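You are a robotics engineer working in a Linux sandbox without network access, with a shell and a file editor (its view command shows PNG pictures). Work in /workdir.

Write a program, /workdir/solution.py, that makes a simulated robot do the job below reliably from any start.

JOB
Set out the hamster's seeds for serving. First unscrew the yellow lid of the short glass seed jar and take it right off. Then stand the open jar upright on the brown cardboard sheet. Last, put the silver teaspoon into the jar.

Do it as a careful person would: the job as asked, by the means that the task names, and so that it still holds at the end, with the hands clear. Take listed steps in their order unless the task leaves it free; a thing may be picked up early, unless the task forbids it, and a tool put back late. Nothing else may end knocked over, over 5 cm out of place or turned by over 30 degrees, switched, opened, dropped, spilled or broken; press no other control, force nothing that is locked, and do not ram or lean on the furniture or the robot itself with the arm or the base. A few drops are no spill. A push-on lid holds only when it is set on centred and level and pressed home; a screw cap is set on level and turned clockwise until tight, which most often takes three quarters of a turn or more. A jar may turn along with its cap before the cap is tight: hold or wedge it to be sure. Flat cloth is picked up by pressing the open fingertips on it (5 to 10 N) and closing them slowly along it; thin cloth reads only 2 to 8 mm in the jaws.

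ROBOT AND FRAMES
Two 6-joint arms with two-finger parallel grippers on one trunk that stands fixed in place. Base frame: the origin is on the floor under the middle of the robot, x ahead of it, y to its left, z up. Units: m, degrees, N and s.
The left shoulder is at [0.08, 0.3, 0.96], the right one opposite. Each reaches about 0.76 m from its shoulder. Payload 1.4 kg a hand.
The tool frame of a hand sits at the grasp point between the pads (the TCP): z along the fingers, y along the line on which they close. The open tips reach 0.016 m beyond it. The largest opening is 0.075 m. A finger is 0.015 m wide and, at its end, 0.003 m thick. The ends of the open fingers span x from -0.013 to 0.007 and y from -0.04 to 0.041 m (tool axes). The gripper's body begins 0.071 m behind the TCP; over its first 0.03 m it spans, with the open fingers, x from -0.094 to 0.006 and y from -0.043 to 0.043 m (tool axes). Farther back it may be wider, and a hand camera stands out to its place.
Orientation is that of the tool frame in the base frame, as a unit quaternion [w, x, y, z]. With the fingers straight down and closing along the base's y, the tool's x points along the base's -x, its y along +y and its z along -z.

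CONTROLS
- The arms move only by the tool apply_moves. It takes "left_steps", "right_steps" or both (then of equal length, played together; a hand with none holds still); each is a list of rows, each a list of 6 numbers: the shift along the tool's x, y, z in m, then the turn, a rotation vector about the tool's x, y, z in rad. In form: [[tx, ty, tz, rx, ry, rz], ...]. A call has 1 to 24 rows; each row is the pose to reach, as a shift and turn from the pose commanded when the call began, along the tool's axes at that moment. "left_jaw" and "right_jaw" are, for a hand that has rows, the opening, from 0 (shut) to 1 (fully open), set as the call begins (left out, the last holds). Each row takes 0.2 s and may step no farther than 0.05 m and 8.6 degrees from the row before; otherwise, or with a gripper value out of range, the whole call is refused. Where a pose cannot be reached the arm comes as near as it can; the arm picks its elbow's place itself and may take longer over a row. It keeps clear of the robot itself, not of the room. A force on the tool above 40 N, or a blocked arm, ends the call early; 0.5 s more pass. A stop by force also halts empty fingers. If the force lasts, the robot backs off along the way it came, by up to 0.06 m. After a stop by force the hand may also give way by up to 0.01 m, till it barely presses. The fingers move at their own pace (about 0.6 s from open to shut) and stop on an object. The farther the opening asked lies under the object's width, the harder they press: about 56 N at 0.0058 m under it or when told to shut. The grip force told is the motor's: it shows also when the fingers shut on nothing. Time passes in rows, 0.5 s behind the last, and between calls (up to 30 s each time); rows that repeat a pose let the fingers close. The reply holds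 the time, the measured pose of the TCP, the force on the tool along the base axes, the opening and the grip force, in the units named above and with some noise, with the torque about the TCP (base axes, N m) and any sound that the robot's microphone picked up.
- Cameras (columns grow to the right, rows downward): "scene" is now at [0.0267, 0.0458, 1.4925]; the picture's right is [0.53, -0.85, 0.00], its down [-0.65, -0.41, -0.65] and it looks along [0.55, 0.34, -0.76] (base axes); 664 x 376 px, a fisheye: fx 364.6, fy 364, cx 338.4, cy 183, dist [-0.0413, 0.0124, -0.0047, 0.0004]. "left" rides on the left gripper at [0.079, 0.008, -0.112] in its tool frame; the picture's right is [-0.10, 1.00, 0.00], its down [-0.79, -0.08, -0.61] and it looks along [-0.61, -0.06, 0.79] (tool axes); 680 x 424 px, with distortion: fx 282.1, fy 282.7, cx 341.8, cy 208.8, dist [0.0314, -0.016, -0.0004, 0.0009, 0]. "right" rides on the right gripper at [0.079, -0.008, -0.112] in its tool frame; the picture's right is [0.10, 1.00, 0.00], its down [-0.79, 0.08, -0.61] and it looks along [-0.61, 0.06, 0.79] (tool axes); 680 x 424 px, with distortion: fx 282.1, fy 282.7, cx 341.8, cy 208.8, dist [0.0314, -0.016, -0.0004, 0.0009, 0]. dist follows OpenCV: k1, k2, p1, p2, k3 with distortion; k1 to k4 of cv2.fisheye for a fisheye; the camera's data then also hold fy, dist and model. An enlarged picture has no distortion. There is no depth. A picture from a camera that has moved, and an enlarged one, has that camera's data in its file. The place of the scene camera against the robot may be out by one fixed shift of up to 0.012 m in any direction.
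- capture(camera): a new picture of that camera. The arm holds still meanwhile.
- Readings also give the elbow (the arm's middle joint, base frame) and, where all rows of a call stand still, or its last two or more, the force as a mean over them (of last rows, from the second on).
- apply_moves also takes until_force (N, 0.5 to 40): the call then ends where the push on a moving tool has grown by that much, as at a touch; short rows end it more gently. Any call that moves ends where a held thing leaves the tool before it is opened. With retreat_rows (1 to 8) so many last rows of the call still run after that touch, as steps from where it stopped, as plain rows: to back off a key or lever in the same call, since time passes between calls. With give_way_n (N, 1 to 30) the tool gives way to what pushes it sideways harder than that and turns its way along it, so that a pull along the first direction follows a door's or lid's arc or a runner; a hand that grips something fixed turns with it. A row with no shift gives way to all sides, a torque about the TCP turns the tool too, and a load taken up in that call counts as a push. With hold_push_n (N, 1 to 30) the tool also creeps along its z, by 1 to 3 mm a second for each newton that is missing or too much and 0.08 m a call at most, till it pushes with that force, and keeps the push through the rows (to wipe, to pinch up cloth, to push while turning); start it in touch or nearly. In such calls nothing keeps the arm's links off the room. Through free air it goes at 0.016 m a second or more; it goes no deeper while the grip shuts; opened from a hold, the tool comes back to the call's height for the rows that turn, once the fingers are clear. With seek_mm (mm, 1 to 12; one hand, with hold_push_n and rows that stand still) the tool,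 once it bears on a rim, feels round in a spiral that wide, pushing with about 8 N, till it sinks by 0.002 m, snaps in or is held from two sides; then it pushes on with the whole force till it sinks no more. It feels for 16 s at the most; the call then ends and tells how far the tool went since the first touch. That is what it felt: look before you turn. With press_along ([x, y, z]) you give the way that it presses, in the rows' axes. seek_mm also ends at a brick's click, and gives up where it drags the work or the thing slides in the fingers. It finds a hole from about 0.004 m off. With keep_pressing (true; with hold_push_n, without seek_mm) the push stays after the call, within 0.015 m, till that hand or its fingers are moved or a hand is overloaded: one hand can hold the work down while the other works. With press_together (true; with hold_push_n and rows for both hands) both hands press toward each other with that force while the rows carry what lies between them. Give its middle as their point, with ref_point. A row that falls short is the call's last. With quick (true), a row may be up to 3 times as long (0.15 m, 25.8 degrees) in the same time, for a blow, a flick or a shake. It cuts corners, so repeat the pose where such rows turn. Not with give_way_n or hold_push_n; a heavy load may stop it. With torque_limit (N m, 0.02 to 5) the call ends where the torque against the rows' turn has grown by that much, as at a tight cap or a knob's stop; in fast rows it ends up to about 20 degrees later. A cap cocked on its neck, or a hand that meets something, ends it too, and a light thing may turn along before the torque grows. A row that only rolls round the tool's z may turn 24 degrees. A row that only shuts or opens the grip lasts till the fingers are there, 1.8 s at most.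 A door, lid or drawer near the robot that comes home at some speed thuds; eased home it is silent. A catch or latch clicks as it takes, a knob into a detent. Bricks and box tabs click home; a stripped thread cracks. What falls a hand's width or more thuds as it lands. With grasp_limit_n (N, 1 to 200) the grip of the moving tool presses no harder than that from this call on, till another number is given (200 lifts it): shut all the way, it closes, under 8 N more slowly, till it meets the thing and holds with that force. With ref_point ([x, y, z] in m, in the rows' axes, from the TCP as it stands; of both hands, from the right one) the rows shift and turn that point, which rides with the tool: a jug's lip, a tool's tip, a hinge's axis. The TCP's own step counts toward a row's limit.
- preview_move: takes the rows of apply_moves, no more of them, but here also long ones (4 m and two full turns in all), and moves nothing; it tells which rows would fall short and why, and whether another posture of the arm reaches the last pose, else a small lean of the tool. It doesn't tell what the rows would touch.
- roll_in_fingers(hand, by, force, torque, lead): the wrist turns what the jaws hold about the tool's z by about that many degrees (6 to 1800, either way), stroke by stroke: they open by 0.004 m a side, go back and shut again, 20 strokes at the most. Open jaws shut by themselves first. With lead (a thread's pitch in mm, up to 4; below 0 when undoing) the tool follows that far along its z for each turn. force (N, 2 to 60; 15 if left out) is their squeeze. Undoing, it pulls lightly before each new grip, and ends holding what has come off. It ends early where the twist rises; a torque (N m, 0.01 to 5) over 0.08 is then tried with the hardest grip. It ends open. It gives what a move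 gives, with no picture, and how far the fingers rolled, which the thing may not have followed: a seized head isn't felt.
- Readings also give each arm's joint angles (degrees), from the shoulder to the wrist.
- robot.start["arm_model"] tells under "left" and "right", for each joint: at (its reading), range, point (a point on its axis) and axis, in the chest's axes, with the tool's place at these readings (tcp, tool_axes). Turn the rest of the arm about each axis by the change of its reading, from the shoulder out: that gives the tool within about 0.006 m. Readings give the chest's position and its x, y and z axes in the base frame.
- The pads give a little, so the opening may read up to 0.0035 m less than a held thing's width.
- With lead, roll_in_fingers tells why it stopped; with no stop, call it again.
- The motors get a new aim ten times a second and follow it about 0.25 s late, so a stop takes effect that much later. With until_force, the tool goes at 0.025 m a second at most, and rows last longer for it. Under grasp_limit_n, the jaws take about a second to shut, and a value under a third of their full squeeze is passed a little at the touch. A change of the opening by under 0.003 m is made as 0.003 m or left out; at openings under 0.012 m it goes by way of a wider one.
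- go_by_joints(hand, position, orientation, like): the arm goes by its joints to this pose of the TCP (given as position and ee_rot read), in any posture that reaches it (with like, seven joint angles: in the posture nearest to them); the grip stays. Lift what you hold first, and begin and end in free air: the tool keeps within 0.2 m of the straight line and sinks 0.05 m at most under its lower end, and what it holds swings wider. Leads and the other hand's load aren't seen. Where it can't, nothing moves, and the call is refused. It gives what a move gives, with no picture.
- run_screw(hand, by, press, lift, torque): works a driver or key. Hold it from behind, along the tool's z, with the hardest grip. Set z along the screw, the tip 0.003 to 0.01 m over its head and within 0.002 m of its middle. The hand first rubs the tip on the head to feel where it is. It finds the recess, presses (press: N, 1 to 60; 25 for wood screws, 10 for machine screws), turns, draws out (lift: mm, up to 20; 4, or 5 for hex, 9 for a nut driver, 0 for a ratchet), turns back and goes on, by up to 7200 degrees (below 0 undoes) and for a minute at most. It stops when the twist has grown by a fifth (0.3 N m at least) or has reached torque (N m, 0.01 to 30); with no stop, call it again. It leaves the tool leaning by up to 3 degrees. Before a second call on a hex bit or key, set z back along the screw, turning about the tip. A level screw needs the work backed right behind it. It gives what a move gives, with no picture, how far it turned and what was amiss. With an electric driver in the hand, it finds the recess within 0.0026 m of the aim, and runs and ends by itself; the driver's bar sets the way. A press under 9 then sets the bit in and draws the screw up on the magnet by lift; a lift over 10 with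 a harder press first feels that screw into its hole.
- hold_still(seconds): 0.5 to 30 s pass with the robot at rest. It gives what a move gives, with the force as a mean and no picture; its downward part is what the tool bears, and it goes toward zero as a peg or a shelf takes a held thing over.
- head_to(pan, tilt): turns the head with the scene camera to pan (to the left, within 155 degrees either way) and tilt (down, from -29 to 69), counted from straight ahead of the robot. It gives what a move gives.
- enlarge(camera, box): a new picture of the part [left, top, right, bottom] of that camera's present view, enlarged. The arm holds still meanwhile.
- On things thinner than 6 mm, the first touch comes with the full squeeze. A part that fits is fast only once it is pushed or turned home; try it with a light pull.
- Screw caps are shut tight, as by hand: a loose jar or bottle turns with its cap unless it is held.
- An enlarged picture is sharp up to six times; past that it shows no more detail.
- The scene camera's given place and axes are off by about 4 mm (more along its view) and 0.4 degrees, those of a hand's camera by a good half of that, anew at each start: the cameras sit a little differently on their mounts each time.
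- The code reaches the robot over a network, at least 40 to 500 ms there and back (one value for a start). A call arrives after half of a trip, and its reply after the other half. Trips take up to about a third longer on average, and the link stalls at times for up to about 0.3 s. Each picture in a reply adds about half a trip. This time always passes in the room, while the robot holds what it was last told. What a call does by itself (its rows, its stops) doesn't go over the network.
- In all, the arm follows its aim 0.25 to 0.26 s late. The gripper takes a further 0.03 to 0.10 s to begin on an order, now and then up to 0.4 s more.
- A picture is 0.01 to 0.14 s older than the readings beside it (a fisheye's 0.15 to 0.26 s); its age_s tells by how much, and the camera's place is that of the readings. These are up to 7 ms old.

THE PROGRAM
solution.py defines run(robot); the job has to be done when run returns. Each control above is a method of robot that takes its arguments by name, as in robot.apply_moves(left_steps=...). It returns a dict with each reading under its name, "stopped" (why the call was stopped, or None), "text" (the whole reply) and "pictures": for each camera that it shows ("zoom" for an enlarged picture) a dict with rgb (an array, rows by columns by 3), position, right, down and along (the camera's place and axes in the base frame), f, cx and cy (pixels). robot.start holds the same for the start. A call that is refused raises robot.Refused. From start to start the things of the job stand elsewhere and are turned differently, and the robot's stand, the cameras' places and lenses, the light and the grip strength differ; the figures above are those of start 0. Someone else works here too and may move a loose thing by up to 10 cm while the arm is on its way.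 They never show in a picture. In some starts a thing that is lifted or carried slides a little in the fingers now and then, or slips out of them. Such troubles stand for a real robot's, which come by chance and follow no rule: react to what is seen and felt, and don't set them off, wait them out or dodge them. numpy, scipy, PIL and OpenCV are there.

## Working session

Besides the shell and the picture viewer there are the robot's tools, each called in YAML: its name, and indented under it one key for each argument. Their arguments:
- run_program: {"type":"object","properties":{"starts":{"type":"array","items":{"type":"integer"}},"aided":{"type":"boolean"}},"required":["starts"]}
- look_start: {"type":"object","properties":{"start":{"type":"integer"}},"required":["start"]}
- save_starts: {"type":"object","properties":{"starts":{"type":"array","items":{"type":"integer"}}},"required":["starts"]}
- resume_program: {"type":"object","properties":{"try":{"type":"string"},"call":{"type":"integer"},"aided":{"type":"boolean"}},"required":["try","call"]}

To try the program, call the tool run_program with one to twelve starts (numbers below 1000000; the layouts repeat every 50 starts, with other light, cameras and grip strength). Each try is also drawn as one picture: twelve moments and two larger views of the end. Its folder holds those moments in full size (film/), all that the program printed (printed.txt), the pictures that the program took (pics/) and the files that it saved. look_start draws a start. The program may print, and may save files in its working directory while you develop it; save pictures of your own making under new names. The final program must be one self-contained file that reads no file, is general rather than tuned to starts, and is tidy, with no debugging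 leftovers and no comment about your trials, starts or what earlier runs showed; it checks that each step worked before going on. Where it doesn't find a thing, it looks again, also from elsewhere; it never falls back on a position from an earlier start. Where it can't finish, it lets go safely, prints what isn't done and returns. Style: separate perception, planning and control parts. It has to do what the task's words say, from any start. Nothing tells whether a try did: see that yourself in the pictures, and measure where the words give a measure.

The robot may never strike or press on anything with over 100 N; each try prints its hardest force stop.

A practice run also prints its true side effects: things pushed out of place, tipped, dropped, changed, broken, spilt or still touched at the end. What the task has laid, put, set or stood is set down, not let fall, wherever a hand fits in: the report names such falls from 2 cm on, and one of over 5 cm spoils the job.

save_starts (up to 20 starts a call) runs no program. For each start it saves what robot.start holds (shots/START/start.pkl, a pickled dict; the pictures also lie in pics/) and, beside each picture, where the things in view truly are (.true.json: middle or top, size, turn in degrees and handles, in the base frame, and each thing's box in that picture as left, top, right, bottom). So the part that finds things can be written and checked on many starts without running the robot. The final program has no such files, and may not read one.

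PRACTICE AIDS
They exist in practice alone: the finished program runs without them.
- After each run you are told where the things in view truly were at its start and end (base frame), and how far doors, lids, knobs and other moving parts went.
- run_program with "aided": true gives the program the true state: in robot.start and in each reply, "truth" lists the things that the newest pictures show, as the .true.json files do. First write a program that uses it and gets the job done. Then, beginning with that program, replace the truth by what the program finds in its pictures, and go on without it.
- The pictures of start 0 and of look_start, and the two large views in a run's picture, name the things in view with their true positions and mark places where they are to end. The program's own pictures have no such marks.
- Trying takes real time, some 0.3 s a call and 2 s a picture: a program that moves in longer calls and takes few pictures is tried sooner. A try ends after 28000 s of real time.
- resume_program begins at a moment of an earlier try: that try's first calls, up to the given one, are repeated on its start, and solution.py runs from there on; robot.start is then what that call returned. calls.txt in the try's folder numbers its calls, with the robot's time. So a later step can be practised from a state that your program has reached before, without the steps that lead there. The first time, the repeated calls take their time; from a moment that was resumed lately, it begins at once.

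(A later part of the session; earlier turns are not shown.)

run_program:
  starts: [157,164,165,166]
  aided: true

```text
start 157: the program ran to its end; ended at 374 s after 222 calls; force stops 0; side effects: none; picture: runs/033_start157/film.png
truly, at the start (base frame, m): seed jar middle [0.398, -0.063, 0.799], turned 118.0 degrees; cardboard offcut middle [0.497, 0.162, 0.752], turned 16.0 degrees; teaspoon middle [0.485, -0.071, 0.757], turned -102.0 degrees; seed jar lid middle [0.398, -0.063, 0.844], turned 118.0 degrees; direction lever middle [0.654, 0.261, 0.814], turned to -24.0 degrees (shut -24.0, open 24.0); speed dial middle [0.662, 0.313, 0.802], turned to 0.0 degrees (shut -120.0, open 120.0); belt switch middle [0.662, 0.368, 0.798], turned to -11.0 degrees (shut -11.0, open 11.0); lantern switch middle [0.662, 0.22, 0.798], turned to -11.0 degrees (shut -11.0, open 11.0); water dish middle [0.65, 0.13, 0.765], turned -90.0 degrees; lap reset button middle [0.714, 0.234, 0.814], slid to -0.0 (shut 0.0, open 0.002); sponge middle [0.65, 0.02, 0.766]; dusting brush middle [0.83, 0.302, 0.831], turned -91.0 degrees; brush pot middle [0.83, 0.32, 0.793], turned -90.0 degrees; red mini plate middle [0.747, 0.571, 0.808], turned -82.0 degrees
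truly, at the end (base frame, m): seed jar middle [0.498, 0.168, 0.803], turned 131.0 degrees; cardboard offcut middle [0.497, 0.162, 0.752], turned 16.0 degrees; teaspoon middle [0.499, 0.155, 0.83], turned 109.0 degrees; seed jar lid middle [0.384, -0.135, 0.757], turned -1.0 degrees; belt switch middle [0.662, 0.368, 0.798], turned to -11.0 degrees (shut -11.0, open 11.0); speed dial middle [0.662, 0.313, 0.802], turned to 0.0 degrees (shut -120.0, open 120.0); direction lever middle [0.654, 0.261, 0.814], turned to -24.0 degrees (shut -24.0, open 24.0)
truly, parts that move: direction lever turns from -24 (shut) to 24 (open) degrees: -24 at the start, -24 to -24 on the way, -24 at the end; speed dial turns from -120 (shut) to 120 (open) degrees: 0 at the start, 0 to 0 on the way, 0 at the end; belt switch turns from -11 (shut) to 11 (open) degrees: -11 at the start, -11 to -11 on the way, -11 at the end; lantern switch turns from -11 (shut) to 11 (open) degrees: -11 at the start, -11 to -11 on the way, -11 at the end; lap reset button slides from 0 (shut) to 2 (open) mm: -0 at the start, -0 to -0 on the way, -0 at the end; spray bottle trigger turns from 0 (shut) to 20 (open) degrees: -0 at the start, -0 to -0 on the way, -0 at the end
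Done: the open jar stands on the cardboard sheet with the teaspoon in it.

start 164: the program ran to its end; ended at 419 s after 219 calls; force stops 0; side effects: none; picture: runs/033_start164/film.png
truly, at the start (base frame, m): seed jar middle [0.537, -0.095, 0.799], turned -6.0 degrees; cardboard offcut middle [0.459, 0.119, 0.752], turned -30.0 degrees; teaspoon middle [0.431, -0.132, 0.757], turned 63.0 degrees; seed jar lid middle [0.537, -0.095, 0.844], turned -6.0 degrees; direction lever middle [0.654, 0.261, 0.814], turned to -24.0 degrees (shut -24.0, open 24.0); speed dial middle [0.662, 0.313, 0.802], turned to 0.0 degrees (shut -120.0, open 120.0); belt switch middle [0.662, 0.368, 0.798], turned to -11.0 degrees (shut -11.0, open 11.0); lantern switch middle [0.662, 0.22, 0.798], turned to -11.0 degrees (shut -11.0, open 11.0); water dish middle [0.65, 0.13, 0.765], turned -90.0 degrees; sponge middle [0.65, 0.02, 0.766]; dusting brush middle [0.83, 0.302, 0.831], turned -91.0 degrees; brush pot middle [0.83, 0.32, 0.793], turned -90.0 degrees; red mini plate middle [0.747, 0.571, 0.808], turned -82.0 degrees
truly, at the end (base frame, m): seed jar middle [0.459, 0.119, 0.803], turned 25.0 degrees; cardboard offcut middle [0.459, 0.119, 0.752], turned -30.0 degrees; teaspoon middle [0.455, 0.131, 0.829], turned -68.0 degrees; seed jar lid middle [0.354, -0.054, 0.757], turned -77.0 degrees; belt switch middle [0.662, 0.368, 0.798], turned to -11.0 degrees (shut -11.0, open 11.0); speed dial middle [0.662, 0.313, 0.802], turned to 0.0 degrees (shut -120.0, open 120.0); direction lever middle [0.654, 0.261, 0.814], turned to -24.0 degrees (shut -24.0, open 24.0)
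truly, parts that move: direction lever turns from -24 (shut) to 24 (open) degrees: -24 at the start, -24 to -24 on the way, -24 at the end; speed dial turns from -120 (shut) to 120 (open) degrees: 0 at the start, 0 to 0 on the way, 0 at the end; belt switch turns from -11 (shut) to 11 (open) degrees: -11 at the start, -11 to -11 on the way, -11 at the end; lantern switch turns from -11 (shut) to 11 (open) degrees: -11 at the start, -11 to -11 on the way, -11 at the end; lap reset button slides from 0 (shut) to 2 (open) mm: -0 at the start, -0 to -0 on the way, -0 at the end; spray bottle trigger turns from 0 (shut) to 20 (open) degrees: -0 at the start, -0 to -0 on the way, -0 at the end
Starting over, as the jar has slid in the fingers.
Done: the open jar stands on the cardboard sheet with the teaspoon in it.

start 165: the program ran to its end; ended at 535 s after 354 calls; force stops 0; side effects: none; picture: runs/033_start165/film.png
truly, at the start (base frame, m): seed jar middle [0.599, -0.177, 0.799], turned 97.0 degrees; cardboard offcut middle [0.434, 0.099, 0.752], turned 146.0 degrees; teaspoon middle [0.474, -0.098, 0.757], turned -154.0 degrees; seed jar lid middle [0.599, -0.177, 0.844], turned 97.0 degrees; belt switch middle [0.712, 0.318, 0.798], turned to -11.0 degrees (shut -11.0, open 11.0); speed dial middle [0.712, 0.263, 0.802], turned to 0.0 degrees (shut -120.0, open 120.0); direction lever middle [0.704, 0.211, 0.814], turned to -24.0 degrees (shut -24.0, open 24.0); lantern switch middle [0.712, 0.17, 0.798], turned to -11.0 degrees (shut -11.0, open 11.0); lap reset button middle [0.764, 0.184, 0.814], slid to -0.0 (shut 0.0, open 0.002); water dish middle [0.7, 0.08, 0.765], turned -90.0 degrees; sponge middle [0.7, -0.03,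 0.766]
truly, at the end (base frame, m): seed jar middle [0.436, 0.101, 0.803], turned 112.0 degrees; cardboard offcut middle [0.434, 0.099, 0.752], turned 146.0 degrees; teaspoon middle [0.439, 0.114, 0.829], turned -95.0 degrees
truly, parts that move: belt switch turns from -11 (shut) to 11 (open) degrees: -11 at the start, -11 to -11 on the way, -11 at the end; speed dial turns from -120 (shut) to 120 (open) degrees: 0 at the start, 0 to 0 on the way, 0 at the end; direction lever turns from -24 (shut) to 24 (open) degrees: -24 at the start, -24 to -24 on the way, -24 at the end; lantern switch turns from -11 (shut) to 11 (open) degrees: -11 at the start, -11 to -11 on the way, -11 at the end; lap reset button slides from 0 (shut) to 2 (open) mm: -0 at the start, -0 to -0 on the way, -0 at the end; spray bottle trigger turns from 0 (shut) to 20 (open) degrees: -0 at the start, -0 to -0 on the way, -0 at the end
Starting over, as there is no way to carry the jar.
Starting over, as there is no way to carry the jar.
Starting over, as there is no way to carry the jar.
Starting over, as there is no way to carry the jar.
Starting over, as the spoon slipped out of the right hand.
Done: the open jar stands on the cardboard sheet with the teaspoon in it.

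start 166: the program ran to its end; ended at 316 s after 197 calls; force stops 0; side effects: none; picture: runs/033_start166/film.png
truly, at the start (base frame, m): seed jar middle [0.551, -0.1, 0.799], turned -124.0 degrees; cardboard offcut middle [0.491, 0.156, 0.752], turned -7.0 degrees; teaspoon middle [0.471, -0.012, 0.757], turned -6.0 degrees; seed jar lid middle [0.551, -0.1, 0.844], turned -124.0 degrees; lantern switch middle [0.662, 0.27, 0.798], turned to -11.0 degrees (shut -11.0, open 11.0); speed dial middle [0.662, 0.363, 0.802], turned to 0.0 degrees (shut -120.0, open 120.0); water dish middle [0.65, 0.18, 0.765], turned -90.0 degrees; sponge middle [0.65, 0.07, 0.766]; dusting brush middle [0.83, 0.352, 0.831], turned -91.0 degrees; brush pot middle [0.83, 0.37, 0.793], turned -90.0 degrees
truly, at the end (base frame, m): seed jar middle [0.492, 0.16, 0.803], turned -109.0 degrees; cardboard offcut middle [0.491, 0.156, 0.752], turned -7.0 degrees; teaspoon middle [0.493, 0.147, 0.831], turned 93.0 degrees; seed jar lid middle [0.434, -0.095, 0.757], turned 160.0 degrees; belt switch middle [0.662, 0.418, 0.798], turned to -11.0 degrees (shut -11.0, open 11.0); direction lever middle [0.654, 0.311, 0.814], turned to -24.0 degrees (shut -24.0, open 24.0); speed dial middle [0.662, 0.363, 0.802], turned to 0.0 degrees (shut -120.0, open 120.0); lantern switch middle [0.662, 0.27, 0.798], turned to -11.0 degrees (shut -11.0, open 11.0)
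truly, parts that move: lantern switch turns from -11 (shut) to 11 (open) degrees: -11 at the start, -11 to -11 on the way, -11 at the end; speed dial turns from -120 (shut) to 120 (open) degrees: 0 at the start, 0 to 0 on the way, 0 at the end; belt switch turns from -11 (shut) to 11 (open) degrees: -11 at the start, -11 to -11 on the way, -11 at the end; direction lever turns from -24 (shut) to 24 (open) degrees: -24 at the start, -24 to -24 on the way, -24 at the end; lap reset button slides from 0 (shut) to 2 (open) mm: -0 at the start, -0 to -0 on the way, -0 at the end; spray bottle trigger turns from 0 (shut) to 20 (open) degrees: -0 at the start, -0 to -0 on the way, -0 at the end
Starting over, as the spoon is not where it was.
Done: the open jar stands on the cardboard sheet with the teaspoon in it.
```

```bash
cd /workdir; grep -v '^ #' runs/033_start165/log.txt | grep -v '^settled' | cut -c1-170 | head -120
```

```text
== withdraw
== survey
blind find_jar
blind find_jar
blind find_jar
look#10 left s0.5 table0.74 table0.77   
note jar [598 -186] y0 score 0.68 err[-1 -9] y97
blind find_sheet
blind find_sheet
blind find_sheet
look#15 left s0.7 jar0.95 table0.78 table0.76 jar[597 -184] err[-2 -7]  
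note sheet [435 93] y144 score 0.83 err[1 -6] y146
look#16 scene s1.3 sheet1.00 jar1.00 table0.94 table1.00 jar[599 -183] err[-0 -6]  
look#17 scene s1.2 jar0.90 table1.00 jar[599 -183] err[-0 -6]  
note spoon [470 -104] y205 score 0.91 err[-4 -6] y-154
spoon#18 scene score 0.98 spoon[472 -104] err[-2 -6] y205 moved[2 -0] 
== open_jar
   plan at [599 -183] inland [228 83] None
   plan at [606 -205] inland [236 61] None
   plan at [619 -192] inland [249 74] None
   plan at [581 -205] inland [211 61] None
   plan at [594 -192] inland [224 74] None
   plan at [631 -205] inland [261 61] None
   plan at [644 -192] inland [274 74] None
   plan at [556 -205] inland [186 61] None
   plan at [569 -192] inland [199 74] None
   plan at [656 -205] inland [286 61] None
   plan at [669 -192] inland [299 74] None
   plan at [531 -205] inland [161 61] None
   plan at [544 -192] inland [174 74] (76, 22, -80, -45)
   plan at [681 -205] inland [311 61] None
   plan at [694 -192] inland [324 74] None
   plan at [506 -205] inland [136 61] (72, 22, -90, -50)
   plan at [519 -192] inland [149 74] (72, 22, -90, -50)
   plan at [481 -205] inland [111 61] (68, 30, -90, -50)
   plan at [494 -192] inland [124 74] (72, 22, -95, -50)
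   plan at [456 -205] inland [86 61] (68, 22, -105, -55)
   plan at [469 -192] inland [99 74] (72, 22, -100, -50)
   plan at [431 -205] inland [61 61] (64, 22, -110, -55)
   plan at [444 -192] inland [74 74] (68, 22, -110, -55)
   plan at [431 -55] inland [61 211] None
   plan at [444 -42] inland [74 224] None
== move_jar
== approach ('right', np.float64(12.249), 35, np.float64(0.055))
look#20 right s0.9 jar0.63 table1.00 jar[598 -182] err[-1 -5]  
look#22 right s4.4 jar0.60 table1.00 jar[594 -183] err[-5 -6]  
look#24 right s3.5 jar0.62 table1.00 jar[594 -182] err[-5 -5]  
look#31 scene s0.3 sheet1.00 table0.87 table0.83 jar[594 -182] err[-5 -4]  
-> glance False
-> slide_of_jar 0.0
-> slide_of_jar 0.0
look#40 scene s0.1 sheet1.00 table0.87 table0.95 jar[594 -182] err[129 18]  
-> glance False
-> slide_of_jar 0.0
look#41 right s1.0 table1.00 jar[594 -181] err[129 19]  
-> lower True
note jar [465 -198] y0 score 1.00 err[-4 -1] y95
== release
== withdraw
== survey
blind find_jar
blind find_jar
blind find_jar
look#53 left s0.2 table0.71 table0.76 jar[465 -198] err[-5 -2]  
note jar [464 -194] y0 score 0.62 err[-6 2] y95
note sheet [432 96] y144 score 0.87 err[-2 -3] y146
look#54 scene s0.7 sheet1.00 jar0.95 table0.94 table0.90 jar[466 -200] err[-4 -4]  
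look#55 scene s1.8 jar0.92 table1.00 table0.94 jar[465 -200] err[-5 -4]  
note spoon [466 -102] y205 score 0.88 err[-8 -4] y-154
spoon#56 scene score 0.98 spoon[468 -102] err[-6 -4] y205 moved[2 -0] 
== open_jar
   plan at [465 -200] inland [99 63] (64, 22, -100, -55)
== approach ('right', 64, 6, np.float64(0.026))
look#58 right s1.1 jar0.95 table1.00 jar[465 -199] err[-5 -3]  
look#60 right s0.9 jar0.77 jar[466 -199] err[-4 -3]  
look#62 right s0.9 jar0.79 jar[466 -198] err[-4 -2]  
look#68 scene s0.4 jar0.85 table0.94 table0.83 jar[468 -199] err[-3 -2]  
== approach ('left', np.float64(-77.5), 22, np.float64(0.099))
look#71 left s1.0 jar0.93 jar[468 -199] err[-4 -2]  
look#73 left s0.9 jar0.84 table0.40 jar[468 -199] err[-4 -2]  {'table': False, 'jar': True}
look#75 left s0.7 jar0.77 table0.20 jar[468 -199] err[-4 -2]  {'table': False, 'jar': True}
== unscrew
look#128 scene s0.2 table0.61 table0.91 jar[468 -199] err[2 -11]  
-> glance False
== lay_down
-> lower True
== release
note lid [536 8] y68 score 1.00 err[6 0] y73
== release
== withdraw
== survey
note jar [464 -188] y0 score 0.99 err[-2 1] y98
note sheet [432 96] y144 score 0.88 err[-2 -3] y146
look#142 scene s0.6 sheet1.00 jar1.00 table0.94 table1.00 jar[463 -190] err[-3 -1]  
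look#143 scene s0.7 jar1.00 table1.00 table1.00 jar[463 -190] err[-3 -1]  
note lid [530 6] y0 score 0.93 err[0 -2] y73
blind find_spoon
== move_jar
== approach ('right', np.float64(15.259), 35, np.float64(0.055))
look#145 right s1.9 sheet1.00 jar0.62 table1.00 table1.00 jar[463 -190] err[-3 -1]  
look#147 right s0.6 sheet1.00 jar0.55 table1.00 table1.00 jar[463 -190] err[-3 -1]  
look#149 right s0.7 sheet1.00 jar1.00 table1.00 jar[463 -190] err[-3 -1]  
look#154 scene s0.4 sheet1.00 table0.87 table1.00 jar[463 -190] err[-4 -0]  
-> glance False
note jar [463 -190] y0 score 1.00 err[-4 -0] y98
!! move_jar there is no way to carry the jar
== withdraw
-> lower True
== release
== survey
note jar [466 -190] y0 score 1.00 err[-3 -1] y97
note sheet [432 99] y144 score 0.88 err[-2 0] y146
look#161 scene s0.6 sheet1.00 jar1.00 table0.94 table1.00 jar[465 -191] err[-4 -2]  
look#162 scene s0.7 jar0.97 table1.00 table1.00 jar[465 -191] err[-4 -2]  
note lid [530 6] y0 score 0.93 err[0 -2] y73
blind find_spoon
== move_jar
== approach ('right', np.float64(5.042), 35, np.float64(0.055))
look#164 right s0.9 sheet1.00 jar0.65 table1.00 jar[465 -191] err[-4 -2]  
look#166 right s2.1 sheet1.00 jar0.57 table1.00 jar[465 -191] err[-4 -2]  
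```

```bash
cd /workdir; cat src/d_planning.py
```

```text
# ======================================================================= planning

PARKED = {hand: Pose(np.array([0.27, y, 0.95]), tool_axes(0, 90)) for hand, y in zip(HANDS, (0.42, -0.40))}
FINGERTIP = np.array([-0.002, 0.0, 0.014])
TRUNK_FRONT, TRUNK_TOP = 0.175, 0.85
# Where a hand stops to look on its way to a grip: so far back along the fingers, and so far up.
BODY_STOPS = ((0.14, 0.0), (0.085, 0.0), (0.05, 0.0))
HOLD_STOPS = ((0.08, 0.11), (0.08, 0.0), (0.05, 0.0))
LID_STOPS = ((0.13, 0.015), (0.085, 0.0), (0.05, 0.0))
LID_GRIP_HEIGHT, LID_LIFT, LID_JAWS = 0.099, 0.04, 0.07
HOVER = 0.025
BETWEEN_HANDS = np.array([0.44, 0.0])
HANDLE_PINCHES = (-0.033, -0.039, -0.045)  # places along the spoon, the surest first

Load = namedtuple("Load", "name pose")  # a held thing and its pose in the tool frame
Opening = namedtuple("Opening", "hold lid_grip first last")  # the lid is swung between two headings
Insertion = namedtuple("Insertion", "axes depth cost")  # the spoon's axes as it goes into the jar, and how deep

LOAD_BALLS = {"jar": np.array([(0, 0, z, JAR_RADIUS) for z in (0.04, 0.07)]),
              "lid": np.c_[ring(0.02, 0.008, np.arange(0, 360, 45)), np.full(8, 0.008)],
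              "spoon": SPOON_BALLS}
POSTS = {  # upright cylinders (x, y, top, radius) that cover a standing thing
    "jar": np.array([(0, 0, LID_TOP, JAR_RADIUS)]),
    "standing spoon": np.array([(0, 0, 0.15, JAR_RADIUS)]),
    "lid": np.array([(0, 0, 0.016, LID_RADIUS)]),
    "sheet": np.c_[box((-0.042, 0, 0.042), (-0.029, 0.029), (SHEET_THICKNESS,)), np.full(6, 0.032)],
    "spoon": np.maximum(SPOON_BALLS + [0, 0, 0.002, 0], [-1, 0, 0, 0.008]),
}


class Grip(namedtuple("Grip", "hand heading pitch height")):
    """A way to take the jar or its lid."""

    def pose(self, foot):
        return Pose(foot + self.height * UP - 0.003 * level(self.heading), tool_axes(self.heading, self.pitch))

    def stops(self, foot, stops):
        return [shifted(backed(self.pose(foot), back), up * UP) for back, up in stops]


class Pinch(namedtuple("Pinch", "hand along skew pitch backward")):
    """A way to take the lying spoon: where along it, how far askew, and whether the bowl points to the wrist."""

    @property
    def opening(self):
        return 0.065 if self.along > 0.02 else 0.04

    def pose(self, spoon):
        R = spoon.R @ tool_axes(180 * self.backward + self.skew, self.pitch)
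        return Pose(placed(spoon, np.array([self.along, 0, 0.003])) - R @ FINGERTIP, R)

    def lookouts(self, spoon):
        """Poses from which the hand's camera has the whole spoon in view, the steepest first."""
        axes = [self._replace(pitch=pitch).pose(spoon).R for pitch in np.linspace(max(self.pitch, 80), self.pitch, 4)]
        return [Pose(spoon.p + R @ [0.025, 0, -0.12], R) for R in axes]

    def held(self):
        """The spoon's pose in the tool frame once the pads have squared it up."""
        lying = Pose(np.zeros(3), np.eye(3))
        return relative(self._replace(skew=0).pose(lying), lying)


def ball_gap(a, b):
    return (np.linalg.norm(a[:, None, :3] - b[:, :3], axis=2) - a[:, None, 3] - b[:, 3]).min()


def corner_gap(outward, radii):
    """How far balls lie from a solid corner, given how far their middles lie beyond each of its faces."""
    return (np.linalg.norm(np.maximum(outward, 0), axis=-1) + np.minimum(outward.max(-1), 0) - radii).min()


def longest_run(values, step):
    """The ends of the longest stretch of values that follow each other by `step`."""
    runs = np.split(np.array(values), np.flatnonzero(np.diff(values) != step) + 1)
    run = max(runs, key=len)
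    return (run[0], run[-1]) if len(run) else (0, 0)


def spoon_in_jar(insertion, foot, depth):
    """The spoon's pose with its tip so far below the jar's mouth, leaning as much over the rim as into the jar."""
    down = insertion.axes[:, 0]
    tip = foot + (JAR_HEIGHT - depth) * UP + max(depth, 0) / 2 * down * [1, 1, 0] / -down[2]
    return Pose(tip - insertion.axes @ SPOON_TIP, insertion.axes)


def holding(thing, held):
    """The tool's pose that gives a held thing this pose."""
    R = thing.R @ held.R.T
    return Pose(thing.p - R @ held.p, R)


class Room:
    """What the arms have to keep clear of: the table, the known things on it and all other clutter."""

    CELL = 0.01

    def __init__(self, belief):
        self.belief, self.things, self.field = belief, set(), np.ones((1, 1, 1))

    def map_clutter(self, heights):
        solid = heights.T[..., None] > np.arange(0.5, 40) * self.CELL
        if solid.any():
            self.field = (ndimage.distance_transform_edt(~solid) - 0.5) * self.CELL

    def spot(self, xy):
        return at(xy, self.belief["table"][2])

    def inland(self, points):
        return within(self.belief.pose("table"), points)[..., :2].min()

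    def table_gap(self, balls):
        return corner_gap(within(self.belief.pose("table"), balls[:, :3]) * [-1, -1, 1], balls[:, 3])

    def thing_gap(self, balls, without=()):
        cells = (balls[:, :3] - self.spot(WORK_AREA[0])) / self.CELL
        gaps = [(ndimage.map_coordinates(self.field, cells.T, order=1, mode="nearest") - balls[:, 3]).min()]
        for name in self.things.difference(without):
            posts = placed(self.belief.pose(name), POSTS[name])
            aside = np.linalg.norm(balls[:, None, :2] - posts[:, :2], axis=2) - posts[:, 3]
            gaps.append(corner_gap(np.stack([aside, balls[:, None, 2] - posts[:, 2]], -1), balls[:, None, 3]))
        return min(gaps)

    def room_around(self, points, without=()):
        """How far places on the table lie from anything on it."""
        points = np.atleast_2d(points)
        return self.thing_gap(np.c_[points[:, :2], np.tile([self.belief["table"][2], 0], (len(points), 1))], without)

    def spots(self, step):
        grid = [self.spot(xy) for xy in itertools.product(*(np.arange(*span, step) for span in WORK_AREA.T))]
        return [spot for spot in grid if self.inland(spot) > 0.05]


class Planner:
    """Chooses grips, places and ways that the arms can reach without touching anything else."""

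    def __init__(self, rig, room):
        self.rig, self.room, self.belief = rig, room, room.belief
        self.failed = []  # hands and poses of grips that came to nothing, and are not to be tried again

    # ---- postures

    def balls(self, hand, q, pose, opening):
        return np.vstack([placed(pose, hand_balls(opening)), arm_balls(self.rig.arms[hand].kinematics, q)])

    def balls_at(self, hand, pose, opening):
        return self.balls(hand, self.rig.arms[hand].joints_for(self.belief, pose)[0], pose, opening)

    def other_arm(self, hand):
        other = HANDS[hand == "left"]
        return self.balls(other, self.rig.joints(other), self.rig.pose(other), self.rig.opening(other))

    def clearance(self, hand, q, pose, opening, other, without=(), load=None):
        """The least room that a posture leaves; fingertips and loads may rest on the table."""
        balls = self.balls(hand, q, pose, opening)
        resting = np.linalg.norm(balls[:, :3] - pose.p, axis=1) < 0.032 + opening / 4
        if load:
            balls = np.vstack([balls, placed(chained(pose, load.pose), LOAD_BALLS[load.name])])
            resting = np.pad(resting, (0, len(balls) - len(resting)), constant_values=True)
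        outer = balls[np.linalg.norm(balls[:, :3] - self.rig.arms[hand].kinematics.base, axis=1) > 0.16]
        return min(self.room.table_gap(balls[~resting]), self.room.table_gap(balls[resting] * [1, 1, 1, 0]) + 0.012,
                   self.room.thing_gap(balls, without) - 0.002, ball_gap(balls, other) - 0.006,
                   corner_gap(outer[:, [0, 2]] - [TRUNK_FRONT, TRUNK_TOP], outer[:, 3]))

    def fits(self, hand, poses, opening=JAW_SPAN, without=(), other=None, load=None, margin=0.005, least_slack=3):
        """Whether the hand can be at each of these poses."""
        arm, postures = self.rig.arms[hand], []
        for pose in poses:
            if arm.kinematics.inverse(pose)[1] < 0 or any(
                    hand == who and np.less(gap(pose, where), (0.015, 3)).all() for who, where in self.failed):
                return False
            q, slack = arm.joints_for(self.belief, pose)
            if slack < least_slack:
                return False
            postures.append(q)
        other = self.other_arm(hand) if other is None else other
        return all(self.clearance(hand, q, pose, opening, other, without, load) > margin
                   for q, pose in zip(postures, poses))

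    def headings(self, hand, place, widest=60):
        """Headings for a hand at a place, the straightest first."""
        straight_on = heading_of(place - self.rig.arms[hand].kinematics.base)
        return [straight_on + turn_by for turn_by in sorted(range(-widest, widest + 1, 10), key=abs)]

    def route(self, hand, goal):
        """Joint postures that lead clear of everything to a pose."""
        arm, other = self.rig.arms[hand], self.other_arm(hand)
        opening, load = self.rig.opening(hand), self.rig.loads.get(hand)
        ends = [self.rig.pose(hand), goal]
        inward = [unit((arm.kinematics.base - end.p) * [1, 1, 0]) for end in ends]
        poses = [*ends, PARKED[hand], *(shifted(end, up * UP + back * way) for end, way in zip(ends, inward)
                                        for up, back in ((0.05, 0), (0.11, 0), (0.11, 0.06), (0.18, 0.08)))]
        solved = [arm.joints_for(self.belief, pose) for pose in poses]
        if solved[1][1] < 0:
            raise Trouble(f"the {hand} hand cannot reach its goal")
        stops = [self.rig.joints(hand), solved[1][0], *(q for q, slack in solved[2:] if slack > 1)]
        stops += [q - [0, raised, 0, 0, 0, 0] for q in stops[:2] for raised in (12, 25)]
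        tight = [self.clearance(hand, q, end, opening, other, load=load) - 0.004 for q, end in zip(stops, ends)]

        def is_clear(q):
            pose = arm.corrector(q, arm.kinematics.forward(q))(self.belief)
            needed = min([0.025, *(room for room, end in zip(tight, ends) if gap(pose, end)[0] < 0.12)])
            return self.clearance(hand, q, pose, opening, other, load=load) > needed

        def last_leg_is_clear(way):
            return len(way) == 1 or all(map(is_clear, arm.sweep(stops[way[-2]], stops[way[-1]])))

        queue, reached = [(0.0, [0])], set()
        while queue:
            cost, way = heapq.heappop(queue)
            if way[-1] in reached or not last_leg_is_clear(way):
                continue
            if way[-1] == 1:
                return [q for a, b in zip(way, way[1:]) for q in arm.sweep(stops[a], stops[b])]
            reached.add(way[-1])
            for i in set(range(len(stops))) - reached:
                heapq.heappush(queue, (cost + 5 + np.linalg.norm(stops[i] - stops[way[-1]]), way + [i]))
        raise Trouble(f"there is no clear way for the {hand} hand")

    # ---- carrying the jar

    def body_grip(self, hand, foot, pitch, stops):
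        grips = (Grip(hand, heading, pitch, JAR_WAIST) for heading in self.headings(hand, foot))
        return next((grip for grip in grips
                     if self.fits(hand, grip.stops(foot, ((0, 0), (0, 0.04), *stops)), without={"jar"})), None)

    def jar_grip(self, start, end):
        """A grip with which one hand can take the jar at one place and stand it at another."""
        def farthest(hand):
            return np.linalg.norm([start, end] - self.rig.arms[hand].kinematics.base, axis=1).max()

        for pitch, hand in itertools.product((35, 42, 28, 50), sorted(HANDS, key=farthest)):
            grip = self.body_grip(hand, start, pitch, BODY_STOPS)
            if grip and self.body_grip(hand, end, pitch, BODY_STOPS[1:]):
                return grip
        return None

    def carry(self, grip, start, end):
        """Tool poses that take the held jar just over the table, round other things if they can, else over them."""
        last = self.body_grip(grip.hand, end, grip.pitch, BODY_STOPS[1:])
        if not last:
            raise Trouble("the jar's new place is out of reach")
        ignored = {"jar", "sheet"}
        needed = min(JAR_RADIUS + 0.015, *(self.room.room_around(p, ignored) - 0.002 for p in (start, end)))
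        bends = sorted([(start + end) / 2, *self.room.spots(0.03)],
                       key=lambda p: np.linalg.norm(p - start) + np.linalg.norm(p - end))
        for rise, choices in ((0.012, bends[:120]), (0.026, bends[:30])):
            for bend in choices:
                feet = np.vstack([np.linspace(start, bend, 8), np.linspace(bend, end, 8)[1:]])
                feet[:, 2] = max(start[2], end[2]) + rise
                if self.room.room_around(feet, ignored if rise < 0.02 else self.room.things) < needed:
                    continue
                gone = np.r_[0, np.cumsum(np.linalg.norm(np.diff(feet, axis=0), axis=1))]
                poses = [grip._replace(heading=grip.heading + (last.heading - grip.heading) * part).pose(foot)
                         for foot, part in zip(feet, gone / (gone[-1] + 1e-9))]
                if self.fits(grip.hand, poses, without={"jar"}, margin=0.003):
                    return poses, last
        raise Trouble("there is no way to carry the jar")

    def legs(self, way, held):
        """A way of the held jar cut into legs, short ones where the jar would drag the sheet along if it slid down."""
        legs, start = [[]], way[0]
        for previous, pose in zip(way, way[1:]):
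            over_sheet = beyond_sheet(self.belief.pose("sheet"), chained(pose, held).p) < JAR_RADIUS + 0.008
            if legs[-1] and gap(start, pose)[0] > (0.035 if over_sheet else 0.1):
                legs, start = [*legs, []], previous
            legs[-1].append(pose)
        return legs

    def place_on_sheet(self):
        """The free place nearest to the sheet's middle, or None."""
        sheet = self.belief.pose("sheet")
        offsets = box(np.linspace(-0.024, 0.024, 7), np.linspace(-0.01, 0.01, 3), (SHEET_THICKNESS,))
        places = placed(sheet, offsets[np.argsort(np.linalg.norm(offsets, axis=1))])
        return next((p for p in places if self.room.inland(p) > 0.04
                     and self.room.room_around(p, {"jar", "sheet"}) > JAR_RADIUS + 0.008), None)

    # ---- opening the jar

    def opening(self, foot):
        """How the right hand can hold the jar low down, its camera beside the table, while the left swings the lid."""
        holds = [Grip("right", heading, 6, 0.026) for heading in range(92, 0, -4)]
        holds = [hold for hold in holds
                 if self.fits("right", hold.stops(foot, ((0, 0), *HOLD_STOPS)), without={"jar"}, margin=0.009)][:2]
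        plans = []
        for pitch in (30, 22) if holds else ():
            swept = {}
            for heading in range(-150, 60, 5):
                pose = Grip("left", heading, pitch, LID_GRIP_HEIGHT).pose(foot)
                if self.fits("left", [pose, shifted(pose, LID_LIFT * UP)], without={"jar"}, least_slack=18):
                    swept[heading] = self.balls_at("left", pose, LID_JAWS)
            for hold in holds:
                holder = self.balls_at("right", hold.pose(foot), 2 * JAR_RADIUS)
                first, last = longest_run([h for h, balls in swept.items() if ball_gap(balls, holder) > 0.008], 5)
                spare = max(last - first - 100, 0) / 2
                lid_grip = Grip("left", (first + last) / 2, pitch, LID_GRIP_HEIGHT)
                way_in = lid_grip.stops(foot, LID_STOPS)
                if last - first >= 35 and self.fits("left", way_in, without={"jar"}, other=holder):
                    plans.append((last - first, Opening(hold, lid_grip, first + spare, last - spare)))
            if plans and max(swing for swing, _ in plans) >= 60:
                break
        return max(plans, key=lambda plan: plan[0])[1] if plans else None

    def swing(self, foot):
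        """How far the lid can be turned in one stroke at a place (0: the jar can't be opened there)."""
        plan = self.opening(foot)
        return plan.last - plan.first if plan else 0

    def opening_spot(self, foot):
        """A place near the table's edge where the jar can be opened even if set a little off, with its swing."""
        table, best = self.belief.pose("table"), None
        spots = [placed(table, np.array([*xy, 0])) for along in np.arange(0.065, 0.33, 0.025)
                 for xy in ((along, 0.065), (0.065, along + 0.025))]
        for spot in sorted(spots, key=lambda p: np.linalg.norm(p - foot)):
            if self.room.room_around(spot, {"jar"}) < JAR_RADIUS + 0.02 or not self.jar_grip(foot, spot):
                continue
            swing = min(self.swing(spot + table.R @ [error, error, 0]) for error in (-0.004, 0.009))
            if swing > (best[1] + 5 if best else 0):
                best = spot, swing
                if swing >= 70:
                    break
        return best

    def lid_place(self, hand):
        """A tool pose that lays the held lid on a free part of the table, out of the jar's way to the sheet."""
        jar, load = self.belief.pose("jar").p, self.rig.loads[hand]
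        lane = np.linspace(jar, self.belief.pose("sheet").p, 20)
        for apart in (0.09, 0.0):
            for spot in sorted(self.room.spots(0.025), key=lambda p: np.linalg.norm(p - jar)):
                if (np.linalg.norm(lane - spot, axis=1).min() < apart or np.linalg.norm(spot - jar) < 0.11
                        or self.room.room_around(spot) < LID_RADIUS + 0.035):
                    continue
                for heading in self.headings(hand, spot, 30):
                    pose = Grip(hand, heading, 45, 0.019).pose(spot)
                    if self.fits(hand, [pose, shifted(pose, 0.06 * UP)], load=load, margin=0.004):
                        return pose
        raise Trouble("there is no free place for the lid")

    # ---- the spoon

    def lookout(self, pinch, spoon):
        """A pose to look at the spoon from before this pinch, or None if the pinch can't be made."""
        poses = [shifted(pinch.pose(spoon), up * UP) for up in (0, 2 * HOVER)]
        if not self.fits(pinch.hand, poses, pinch.opening, {"spoon", "sheet"}, margin=0.002, least_slack=6):
            return None
        return next((pose for pose in pinch.lookouts(spoon)
                     if self.fits(pinch.hand, [pose], without={"spoon"}, margin=0.015, least_slack=6)), None)

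    def can_insert(self, hand, held, insertion):
        """Whether the hand can make this insertion, with the bowl in the scene camera's sight on the way."""
        foot, reach = self.belief.pose("jar").p, np.linalg.norm(placed(held, SPOON_TIP) - FINGERTIP)
        spoons = [spoon_in_jar(insertion, foot, depth) for depth in (insertion.depth, -HOVER, insertion.depth / 2)]
        poses = [holding(spoon, held) for spoon in spoons]
        if insertion.depth > reach * -insertion.axes[2, 0] - 0.018 or not self.fits(
                hand, [*poses, backed(poses[0], 0.05)], 0.03, {"spoon"}, margin=0.004):
            return False
        sight = np.linspace(placed(spoons[1], BOWL), self.rig.scene_place, 100)
        return ball_gap(np.c_[sight, np.zeros(len(sight))], self.balls_at(hand, poses[1], 0.01)) > 0.025

    def insertion(self, hand, held):
        """The most upright way in which the hand can stand a spoon that it holds like this in the jar, or None."""
        foot, kinematics = self.belief.pose("jar").p, self.rig.arms[hand].kinematics
        for lean, depth in ((0, 0.083), (9, 0.082), (18, 0.078)):
            plans = []
            for azimuth, spin in itertools.product(range(0, 360, 30) if lean else [0], range(0, 360, 12)):
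                plan = Insertion(about("z", azimuth) @ about("y", 90 - lean) @ about("x", spin), depth, lean)
                slack = min(kinematics.inverse(holding(spoon_in_jar(plan, foot, d), held))[1] for d in (depth, -HOVER))
                if slack > 7:
                    plans.append(plan._replace(cost=lean - min(slack, 20) / 2))
            for plan in sorted(plans, key=lambda p: p.cost):
                if self.can_insert(hand, held, plan):
                    return plan
        return None

    def serving_pinch(self, spoon, along, known):
        """The pinch on the handle from which the spoon goes into the jar best, or None; `known` keeps insertions."""
        choices = []
        for hand, backward, pitch in itertools.product(HANDS, (False, True), (70, 60, 80, 50, 90)):
            pinch = Pinch(hand, along, 0, pitch, backward)
            if self.lookout(pinch, spoon):
                if pinch not in known:
                    known[pinch] = self.insertion(hand, pinch.held())
                if known[pinch]:
                    choices.append((known[pinch].cost + abs(pitch - 70) / 5, pinch))
                    if choices[-1][0] < 0:
                        break
        return min(choices)[1] if choices else None

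    def spoon_places(self, pinch, near):
        """Free poses on the table at which the spoon can be laid from this pinch, the nearest first."""
        held = pinch.held()
        for spot in sorted(self.room.spots(0.035), key=lambda p: np.linalg.norm(p - near)):
            if self.room.room_around(spot, {"spoon"}) < 0.04:
                continue
            for heading in self.headings(pinch.hand, spot, 90)[::3]:
                spoon = Pose(spot, about("z", heading + 180 * pinch.backward))
                line, pose = placed(spoon, SPOON_BALLS[:, :3]), holding(spoon, held)
                poses = [pose, shifted(pose, 2 * HOVER * UP)]
                if (self.room.inland(line) > 0.025 and self.room.room_around(line, {"spoon"}) > 0.04
                        and self.fits(pinch.hand, poses, pinch.opening, {"spoon"}, margin=0.002)):
                    yield spoon

    def spoon_rest(self, hand):
        """A tool pose that lays the held spoon back on the table."""
        held = self.rig.loads[hand].pose
        axis, along = held.R[:, 0], within(held, FINGERTIP)[0]
        pinch = Pinch(hand, along, 0, np.degrees(np.arctan2(abs(axis[0]), -np.sign(axis[0]) * axis[2])), axis[0] > 0)
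        for spoon in self.spoon_places(pinch._replace(pitch=max(pinch.pitch, 46)), self.rig.pose(hand).p):
            return pinch._replace(pitch=max(pinch.pitch, 46)).pose(spoon)
        raise Trouble("there is no free place for the spoon")

    def spoon_move(self, is_good):
        """A pinch anywhere on the spoon and a good pose to lay it at, or None."""
        if "spoon" not in self.room.things:
            return None
        spoon = self.belief.pose("spoon")
        pinches = [Pinch(*values) for values in itertools.product(
            HANDS, (-0.02, 0.005, 0.038, 0.046), (0, -15, 15, -30, 30, -45, 45), (70, 60, 52, 46, 43), (False, True))]
        pinches.sort(key=lambda p: abs(p.skew) + (70 - p.pitch) / 2 + 700 * max(p.along - 0.005, 0))
        for pinch in itertools.islice((p for p in pinches if self.lookout(p, spoon)), 6):
            for place in itertools.islice(self.spoon_places(pinch, self.room.spot(BETWEEN_HANDS)), 60):
                if is_good(place):
                    return pinch, place
        return None
```

```bash
cd /workdir; grep -v '^ #' runs/033_start165/log.txt | grep -v '^settled' | cut -c1-170 | sed -n '120,400p' | grep -v '^look' | head -120
```

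```text
-> glance False
note jar [465 -191] y0 score 1.00 err[-5 -2] y98
!! move_jar there is no way to carry the jar
== withdraw
-> lower True
== release
== survey
note jar [468 -192] y0 score 1.00 err[-4 -4] y97
note sheet [432 99] y144 score 0.88 err[-2 0] y146
note lid [530 6] y0 score 0.93 err[0 -2] y73
blind find_spoon
== move_jar
== approach ('right', np.float64(25.041), 35, np.float64(0.055))
-> glance False
note jar [468 -191] y0 score 1.00 err[-4 -2] y97
!! move_jar there is no way to carry the jar
== withdraw
-> lower True
== release
== survey
note jar [472 -188] y0 score 1.00 err[-3 0] y97
note sheet [432 96] y144 score 0.88 err[-2 -3] y146
note lid [530 6] y0 score 0.94 err[0 -2] y73
blind find_spoon
== move_jar
== approach ('right', np.float64(-4.998), 35, np.float64(0.055))
-> glance False
note jar [471 -190] y0 score 1.00 err[-4 -2] y97
!! move_jar there is no way to carry the jar
== withdraw
-> lower True
== release
== survey
note jar [472 -192] y0 score 1.00 err[-4 -4] y101
note sheet [432 96] y144 score 0.88 err[-2 -3] y146
note lid [530 6] y0 score 0.94 err[0 -2] y73
blind find_spoon
== move_jar
== approach ('right', np.float64(34.89), 35, np.float64(0.055))
-> glance False
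-> slide_of_jar 0.0
-> slide_of_jar 0.0
-> slide_of_jar 0.0
-> slide_of_jar 0.0
-> slide_of_jar 0.0
-> slide_of_jar 0.0
-> glance False
-> slide_of_jar 0.0
-> lower True
note jar [432 97] y0 score 1.00 err[-3 -4] y113
== release
== withdraw
== survey
note jar [434 100] y0 score 0.98 err[-2 -1] y112
note sheet [432 99] y144 score 0.52 err[-2 0] y146
note lid [530 4] y0 score 0.95 err[0 -4] y73
blind find_spoon
blind find_spoon
blind find_spoon
blind find_spoon
note spoon [468 -100] y205 score 0.91 err[-6 -2] y-154
spoon#264 scene score 0.99 spoon[468 -101] err[-6 -3] y205 moved[0 -1] 
== move_spoon ('right', np.float64(-0.02), 0, 70, True)
== take_spoon ('right', np.float64(-0.02), 0, 70, True)
spoon#267 right score 0.84 spoon[468 -101] err[-6 -3] y205 moved[0 0] hand[0 -0 -0]
spoon#270 right score 0.82 spoon[468 -101] err[-6 -3] y205 moved[-0 -0] hand[-0 1 0]
-> lower True
== lay_down
!! lay_down the spoon slipped out of the right hand
!! move_spoon the spoon slipped out of the right hand
== withdraw
== release
== survey
note jar [434 100] y0 score 0.98 err[-2 -1] y112
note sheet [432 99] y144 score 0.52 err[-2 0] y146
note lid [530 4] y0 score 0.94 err[0 -4] y73
blind find_spoon
blind find_spoon
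blind find_spoon
blind find_spoon
note spoon [484 -94] y205 score 0.89 err[-7 -2] y-155
spoon#290 scene score 0.98 spoon[485 -94] err[-6 -2] y205 moved[1 -0] 
== move_spoon ('right', np.float64(-0.02), 0, 70, True)
== take_spoon ('right', np.float64(-0.02), 0, 70, True)
spoon#293 right score 0.93 spoon[485 -94] err[-6 -2] y205 moved[-0 0] hand[0 -0 -0]
spoon#296 right score 0.83 spoon[485 -94] err[-6 -2] y204 moved[0 -1] hand[-0 1 0]
-> lower True
== lay_down
-> lower True
== release
note spoon [488 -173] y-163 score 1.00 err[-5 -0] y-161
== withdraw
== survey
note jar [434 100] y0 score 0.98 err[-2 -1] y112
note sheet [432 99] y144 score 0.52 err[-2 0] y146
note lid [530 4] y0 score 0.94 err[0 -4] y73
blind find_spoon
blind find_spoon
blind find_spoon
blind find_spoon
note spoon [488 -174] y200 score 0.79 err[-5 -1] y-161
spoon#321 scene score 0.98 spoon[487 -175] err[-6 -2] y198 moved[-1 -1] 
== insert_spoon ('right', np.float64(-0.033), 0, 90, True)
== take_spoon ('right', np.float64(-0.033), 0, 90, True)
spoon#325 right score 0.90 spoon[487 -175] err[-6 -2] y198 moved[0 -0] hand[-0 0 0]
spoon#328 right score 0.80 spoon[487 -176] err[-6 -3] y197 moved[-0 -0] hand[0 1 -0]
-> lower True
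== aim_spoon
-> sight_spoon_aloft (array([346, 312]), np.float64(0.6438547154231968))
-> lower False
note standing spoon [433 98] y0 score 1.00 
== release
== withdraw
== survey
note jar [434 100] y0 score 0.98 err[-2 -1] y112
note sheet [432 99] y144 score 0.52 err[-2 0] y146
note lid [530 4] y0 score 0.94 err[0 -4] y73
note spoon [648 490] y90 score 0.51 err[209 376] y-95
spoon#353 scene score 0.55 spoon[648 490] err[209 376] y90 moved[0 0] 
-> handle_over_jar 1.0
```

```bash
cd /workdir; echo sheet; grep -h "^note sheet" runs/0[23]*/log.txt | awk '{print $7}' | sort -n | head -12 | tr '\n' ' '; echo; echo firstspoon; for d in runs/0[23]*_start*; do grep -m1 "^note spoon" $d/log.txt 2>/dev/null| awk -v d=$d '{print $7,d,$8,$9}'; done | sort -n | head -6; echo; grep -H "^spoon#.*scene" runs/0[23]*/log.txt | awk '{print $4,$1,$5,$6,$7,$8}' | sort -n | head -24
```

```text
sheet
0.46 0.48 0.48 0.48 0.48 0.49 0.49 0.49 0.49 0.50 0.50 0.51 
firstspoon
0.73 runs/031_start126 err[-4 3]
0.74 runs/024_start104 err[-6 13]
0.74 runs/029_start104 err[-4 13]
0.74 runs/030_start154 err[14 3]
0.74 runs/033_start157 err[-5 -9]
0.75 runs/024_start73 err[2 -1]

0.00 runs/024_start77/log.txt:spoon#318 spoon[540 -200] err[274 266]
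0.49 runs/024_start77/log.txt:spoon#334 spoon[608 488] err[338 855]
0.49 runs/024_start77/log.txt:spoon#353 spoon[608 488] err[338 855]
0.49 runs/024_start77/log.txt:spoon#364 spoon[610 494] err[340 861]
0.49 runs/024_start77/log.txt:spoon#365 spoon[610 494] err[340 861]
0.50 runs/024_start77/log.txt:spoon#314 spoon[608 484] err[341 954]
0.50 runs/024_start77/log.txt:spoon#387 spoon[610 488] err[340 855]
0.50 runs/024_start77/log.txt:spoon#406 spoon[610 488] err[340 855]
0.50 runs/024_start77/log.txt:spoon#450 spoon[610 488] err[340 855]
0.50 runs/030_start117/log.txt:spoon#233 spoon[608 492] err[108 292]
0.52 runs/021_start65/log.txt:spoon#206 spoon[646 490] err[213 378]
0.53 runs/020_start65/log.txt:spoon#240 spoon[646 492] err[202 299]
0.53 runs/023_start72/log.txt:spoon#251 spoon[602 490] err[121 346]
0.53 runs/024_start77/log.txt:spoon#368 spoon[610 488] err[340 855]
0.53 runs/024_start77/log.txt:spoon#413 spoon[610 488] err[340 855]
0.53 runs/030_start115/log.txt:spoon#259 spoon[646 490] err[210 391]
0.54 runs/024_start77/log.txt:spoon#307 spoon[606 488] err[340 958]
0.54 runs/031_start127/log.txt:spoon#296 spoon[604 494] err[72 355]
0.55 runs/033_start165/log.txt:spoon#353 spoon[648 490] err[209 376]
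0.59 runs/032_start158/log.txt:spoon#226 spoon[698 498] err[129 391]
0.59 runs/032_start163/log.txt:spoon#172 spoon[652 494] err[117 334]
0.61 runs/024_start76/log.txt:spoon#203 spoon[700 500] err[156 348]
0.74 runs/029_start106/log.txt:spoon#207 spoon[664 248] err[4 1]
0.79 runs/029_start100/log.txt:spoon#177 spoon[525 107] err[-2 8]
```

```bash
cd /workdir; for d in runs/029* runs/03[0-3]*; do [ -f $d/log.txt ] || continue; t=$(grep -c '^== take_spoon' $d/log.txt); s=$(grep -c '^!! \(move\|insert\)_spoon.*slipped' $d/log.txt); j=$(grep -c '^!! move_jar.*\(slid\|slipped\)' $d/log.txt); l=$(grep -c '^!! open_jar.*\(slid\|slipped\)' $d/log.txt); o=$(grep -c '^!! \(move\|insert\)_spoon' $d/log.txt); echo -n "${d#runs/} t$t s$s/$o j$j l$l | "; done | fold -w 200; grep -A3 -B12 "lay_down the spoon slipped" runs/033_start165/log.txt | cut -c1-200
```

```text
029_start100 t6 s1/3 j0 l0 | 029_start101 t3 s1/1 j1 l0 | 029_start104 t4 s0/1 j0 l0 | 029_start105 t2 s0/1 j0 l0 | 029_start106 t4 s0/1 j0 l0 | 029_start107 t1 s0/0 j0 l0 | 029_start108 t1 s0/0 j0 l0
 | 029_start109 t5 s2/2 j0 l0 | 029_start110 t1 s0/0 j0 l0 | 029_start111 t1 s0/0 j0 l0 | 029_start112 t3 s0/1 j0 l0 | 029_start77 t1 s0/0 j1 l1 | 030_start113 t1 s0/0 j0 l0 | 030_start114 t1 s0/0 j2 
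l2 | 030_start115 t3 s0/1 j0 l0 | 030_start116 t1 s0/0 j0 l0 | 030_start117 t2 s1/1 j1 l1 | 030_start118 t3 s0/1 j0 l0 | 030_start119 t2 s0/1 j1 l1 | 030_start120 t2 s0/0 j1 l0 | 030_start121 t2 s0/1 
j0 l0 | 030_start122 t1 s0/0 j0 l0 | 030_start123 t3 s0/1 j0 l0 | 030_start154 t3 s0/0 j0 l0 | 031_start124 t3 s1/2 j0 l0 | 031_start125 t2 s0/0 j0 l0 | 031_start126 t2 s0/0 j0 l0 | 031_start127 t3 s0
/1 j1 l0 | 031_start128 t4 s1/1 j0 l0 | 031_start129 t2 s0/1 j1 l0 | 031_start150 t2 s0/0 j0 l0 | 031_start170 t2 s0/0 j2 l0 | 032_start151 t7 s4/4 j1 l0 | 032_start152 t2 s0/1 j1 l0 | 032_start153 t1
 s0/0 j0 l0 | 032_start155 t1 s0/0 j0 l0 | 032_start156 t3 s1/1 j0 l0 | 032_start157 t0 s0/0 j0 l0 | 032_start158 t2 s1/1 j0 l0 | 032_start159 t2 s0/0 j0 l0 | 032_start160 t2 s0/1 j0 l0 | 032_start161
 t1 s0/0 j0 l0 | 032_start162 t2 s0/0 j0 l0 | 032_start163 t1 s0/0 j0 l0 | 033_start157 t1 s0/0 j0 l0 | 033_start164 t1 s0/0 j1 l1 | 033_start165 t3 s1/1 j0 l0 | 033_start166 t2 s0/1 j0 l0 |  #269 399s R=6 p[479 -97 790] d[-4 -5 -1] h25 F[-4 -1 1] T-0.06 w40.0 spoon[474 -98 757]y-154t0  
spoon#270 right score 0.82 spoon[468 -101] err[-6 -3] y205 moved[-0 -0] hand[-0 1 0]
 #271 400s R=2 p[482 -95 791] d[-4 -4 -1] h25 F[-2 -1 1] T-0.01 w40.0 spoon[474 -98 757]y-154t0  
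 #272 402s R=5 p[481 -97 780] d[-4 -4 -1] h25 F[0 1 1] T0.01 w40.0 spoon[474 -98 757]y-154t0  
 #273 403s R=4 p[479 -96 768] d[-4 -4 -1] h25 F[1 0 0] T0.0 w40.0 spoon[474 -98 757]y-154t0  
 #274 404s R=3 p[480 -96 767] d[-4 -4 -1] h25 F[-3 -2 2] T0.07 w40.0 spoon[474 -98 757]y-154t0  
 #275 405s R=3 p[480 -97 767] d[-4 -4 -1] h25 F[-2 0 6] T-0.01 w40.0 spoon[474 -98 757]y-154t0  
-> lower True
 #276 409s R=2 R_jaw=0.0 gl=20.0 p[483 -95 767] d[-4 -4 -1] h25 F[-4 -2 5] T-0.03 w6.0 spoon[474 -98 757]y-155t1  
 #277 410s R=6 p[480 -96 792] d[-4 -4 -1] h25 F[0 1 -3] T0.05 w6.0 spoon[471 -100 781]y-155t2  
== lay_down
 #278 412s R=21 p[482 -98 842] d[-4 -4 -1] h21 F[0 0 2] T-0.02 w0.0 spoon[491 -92 757]y-155t18 stopped in row 4 (right hand): the held thing left the tool; the commanded pose is now the measured one [
!! lay_down the spoon slipped out of the right hand
!! move_spoon the spoon slipped out of the right hand
== withdraw
== release
```

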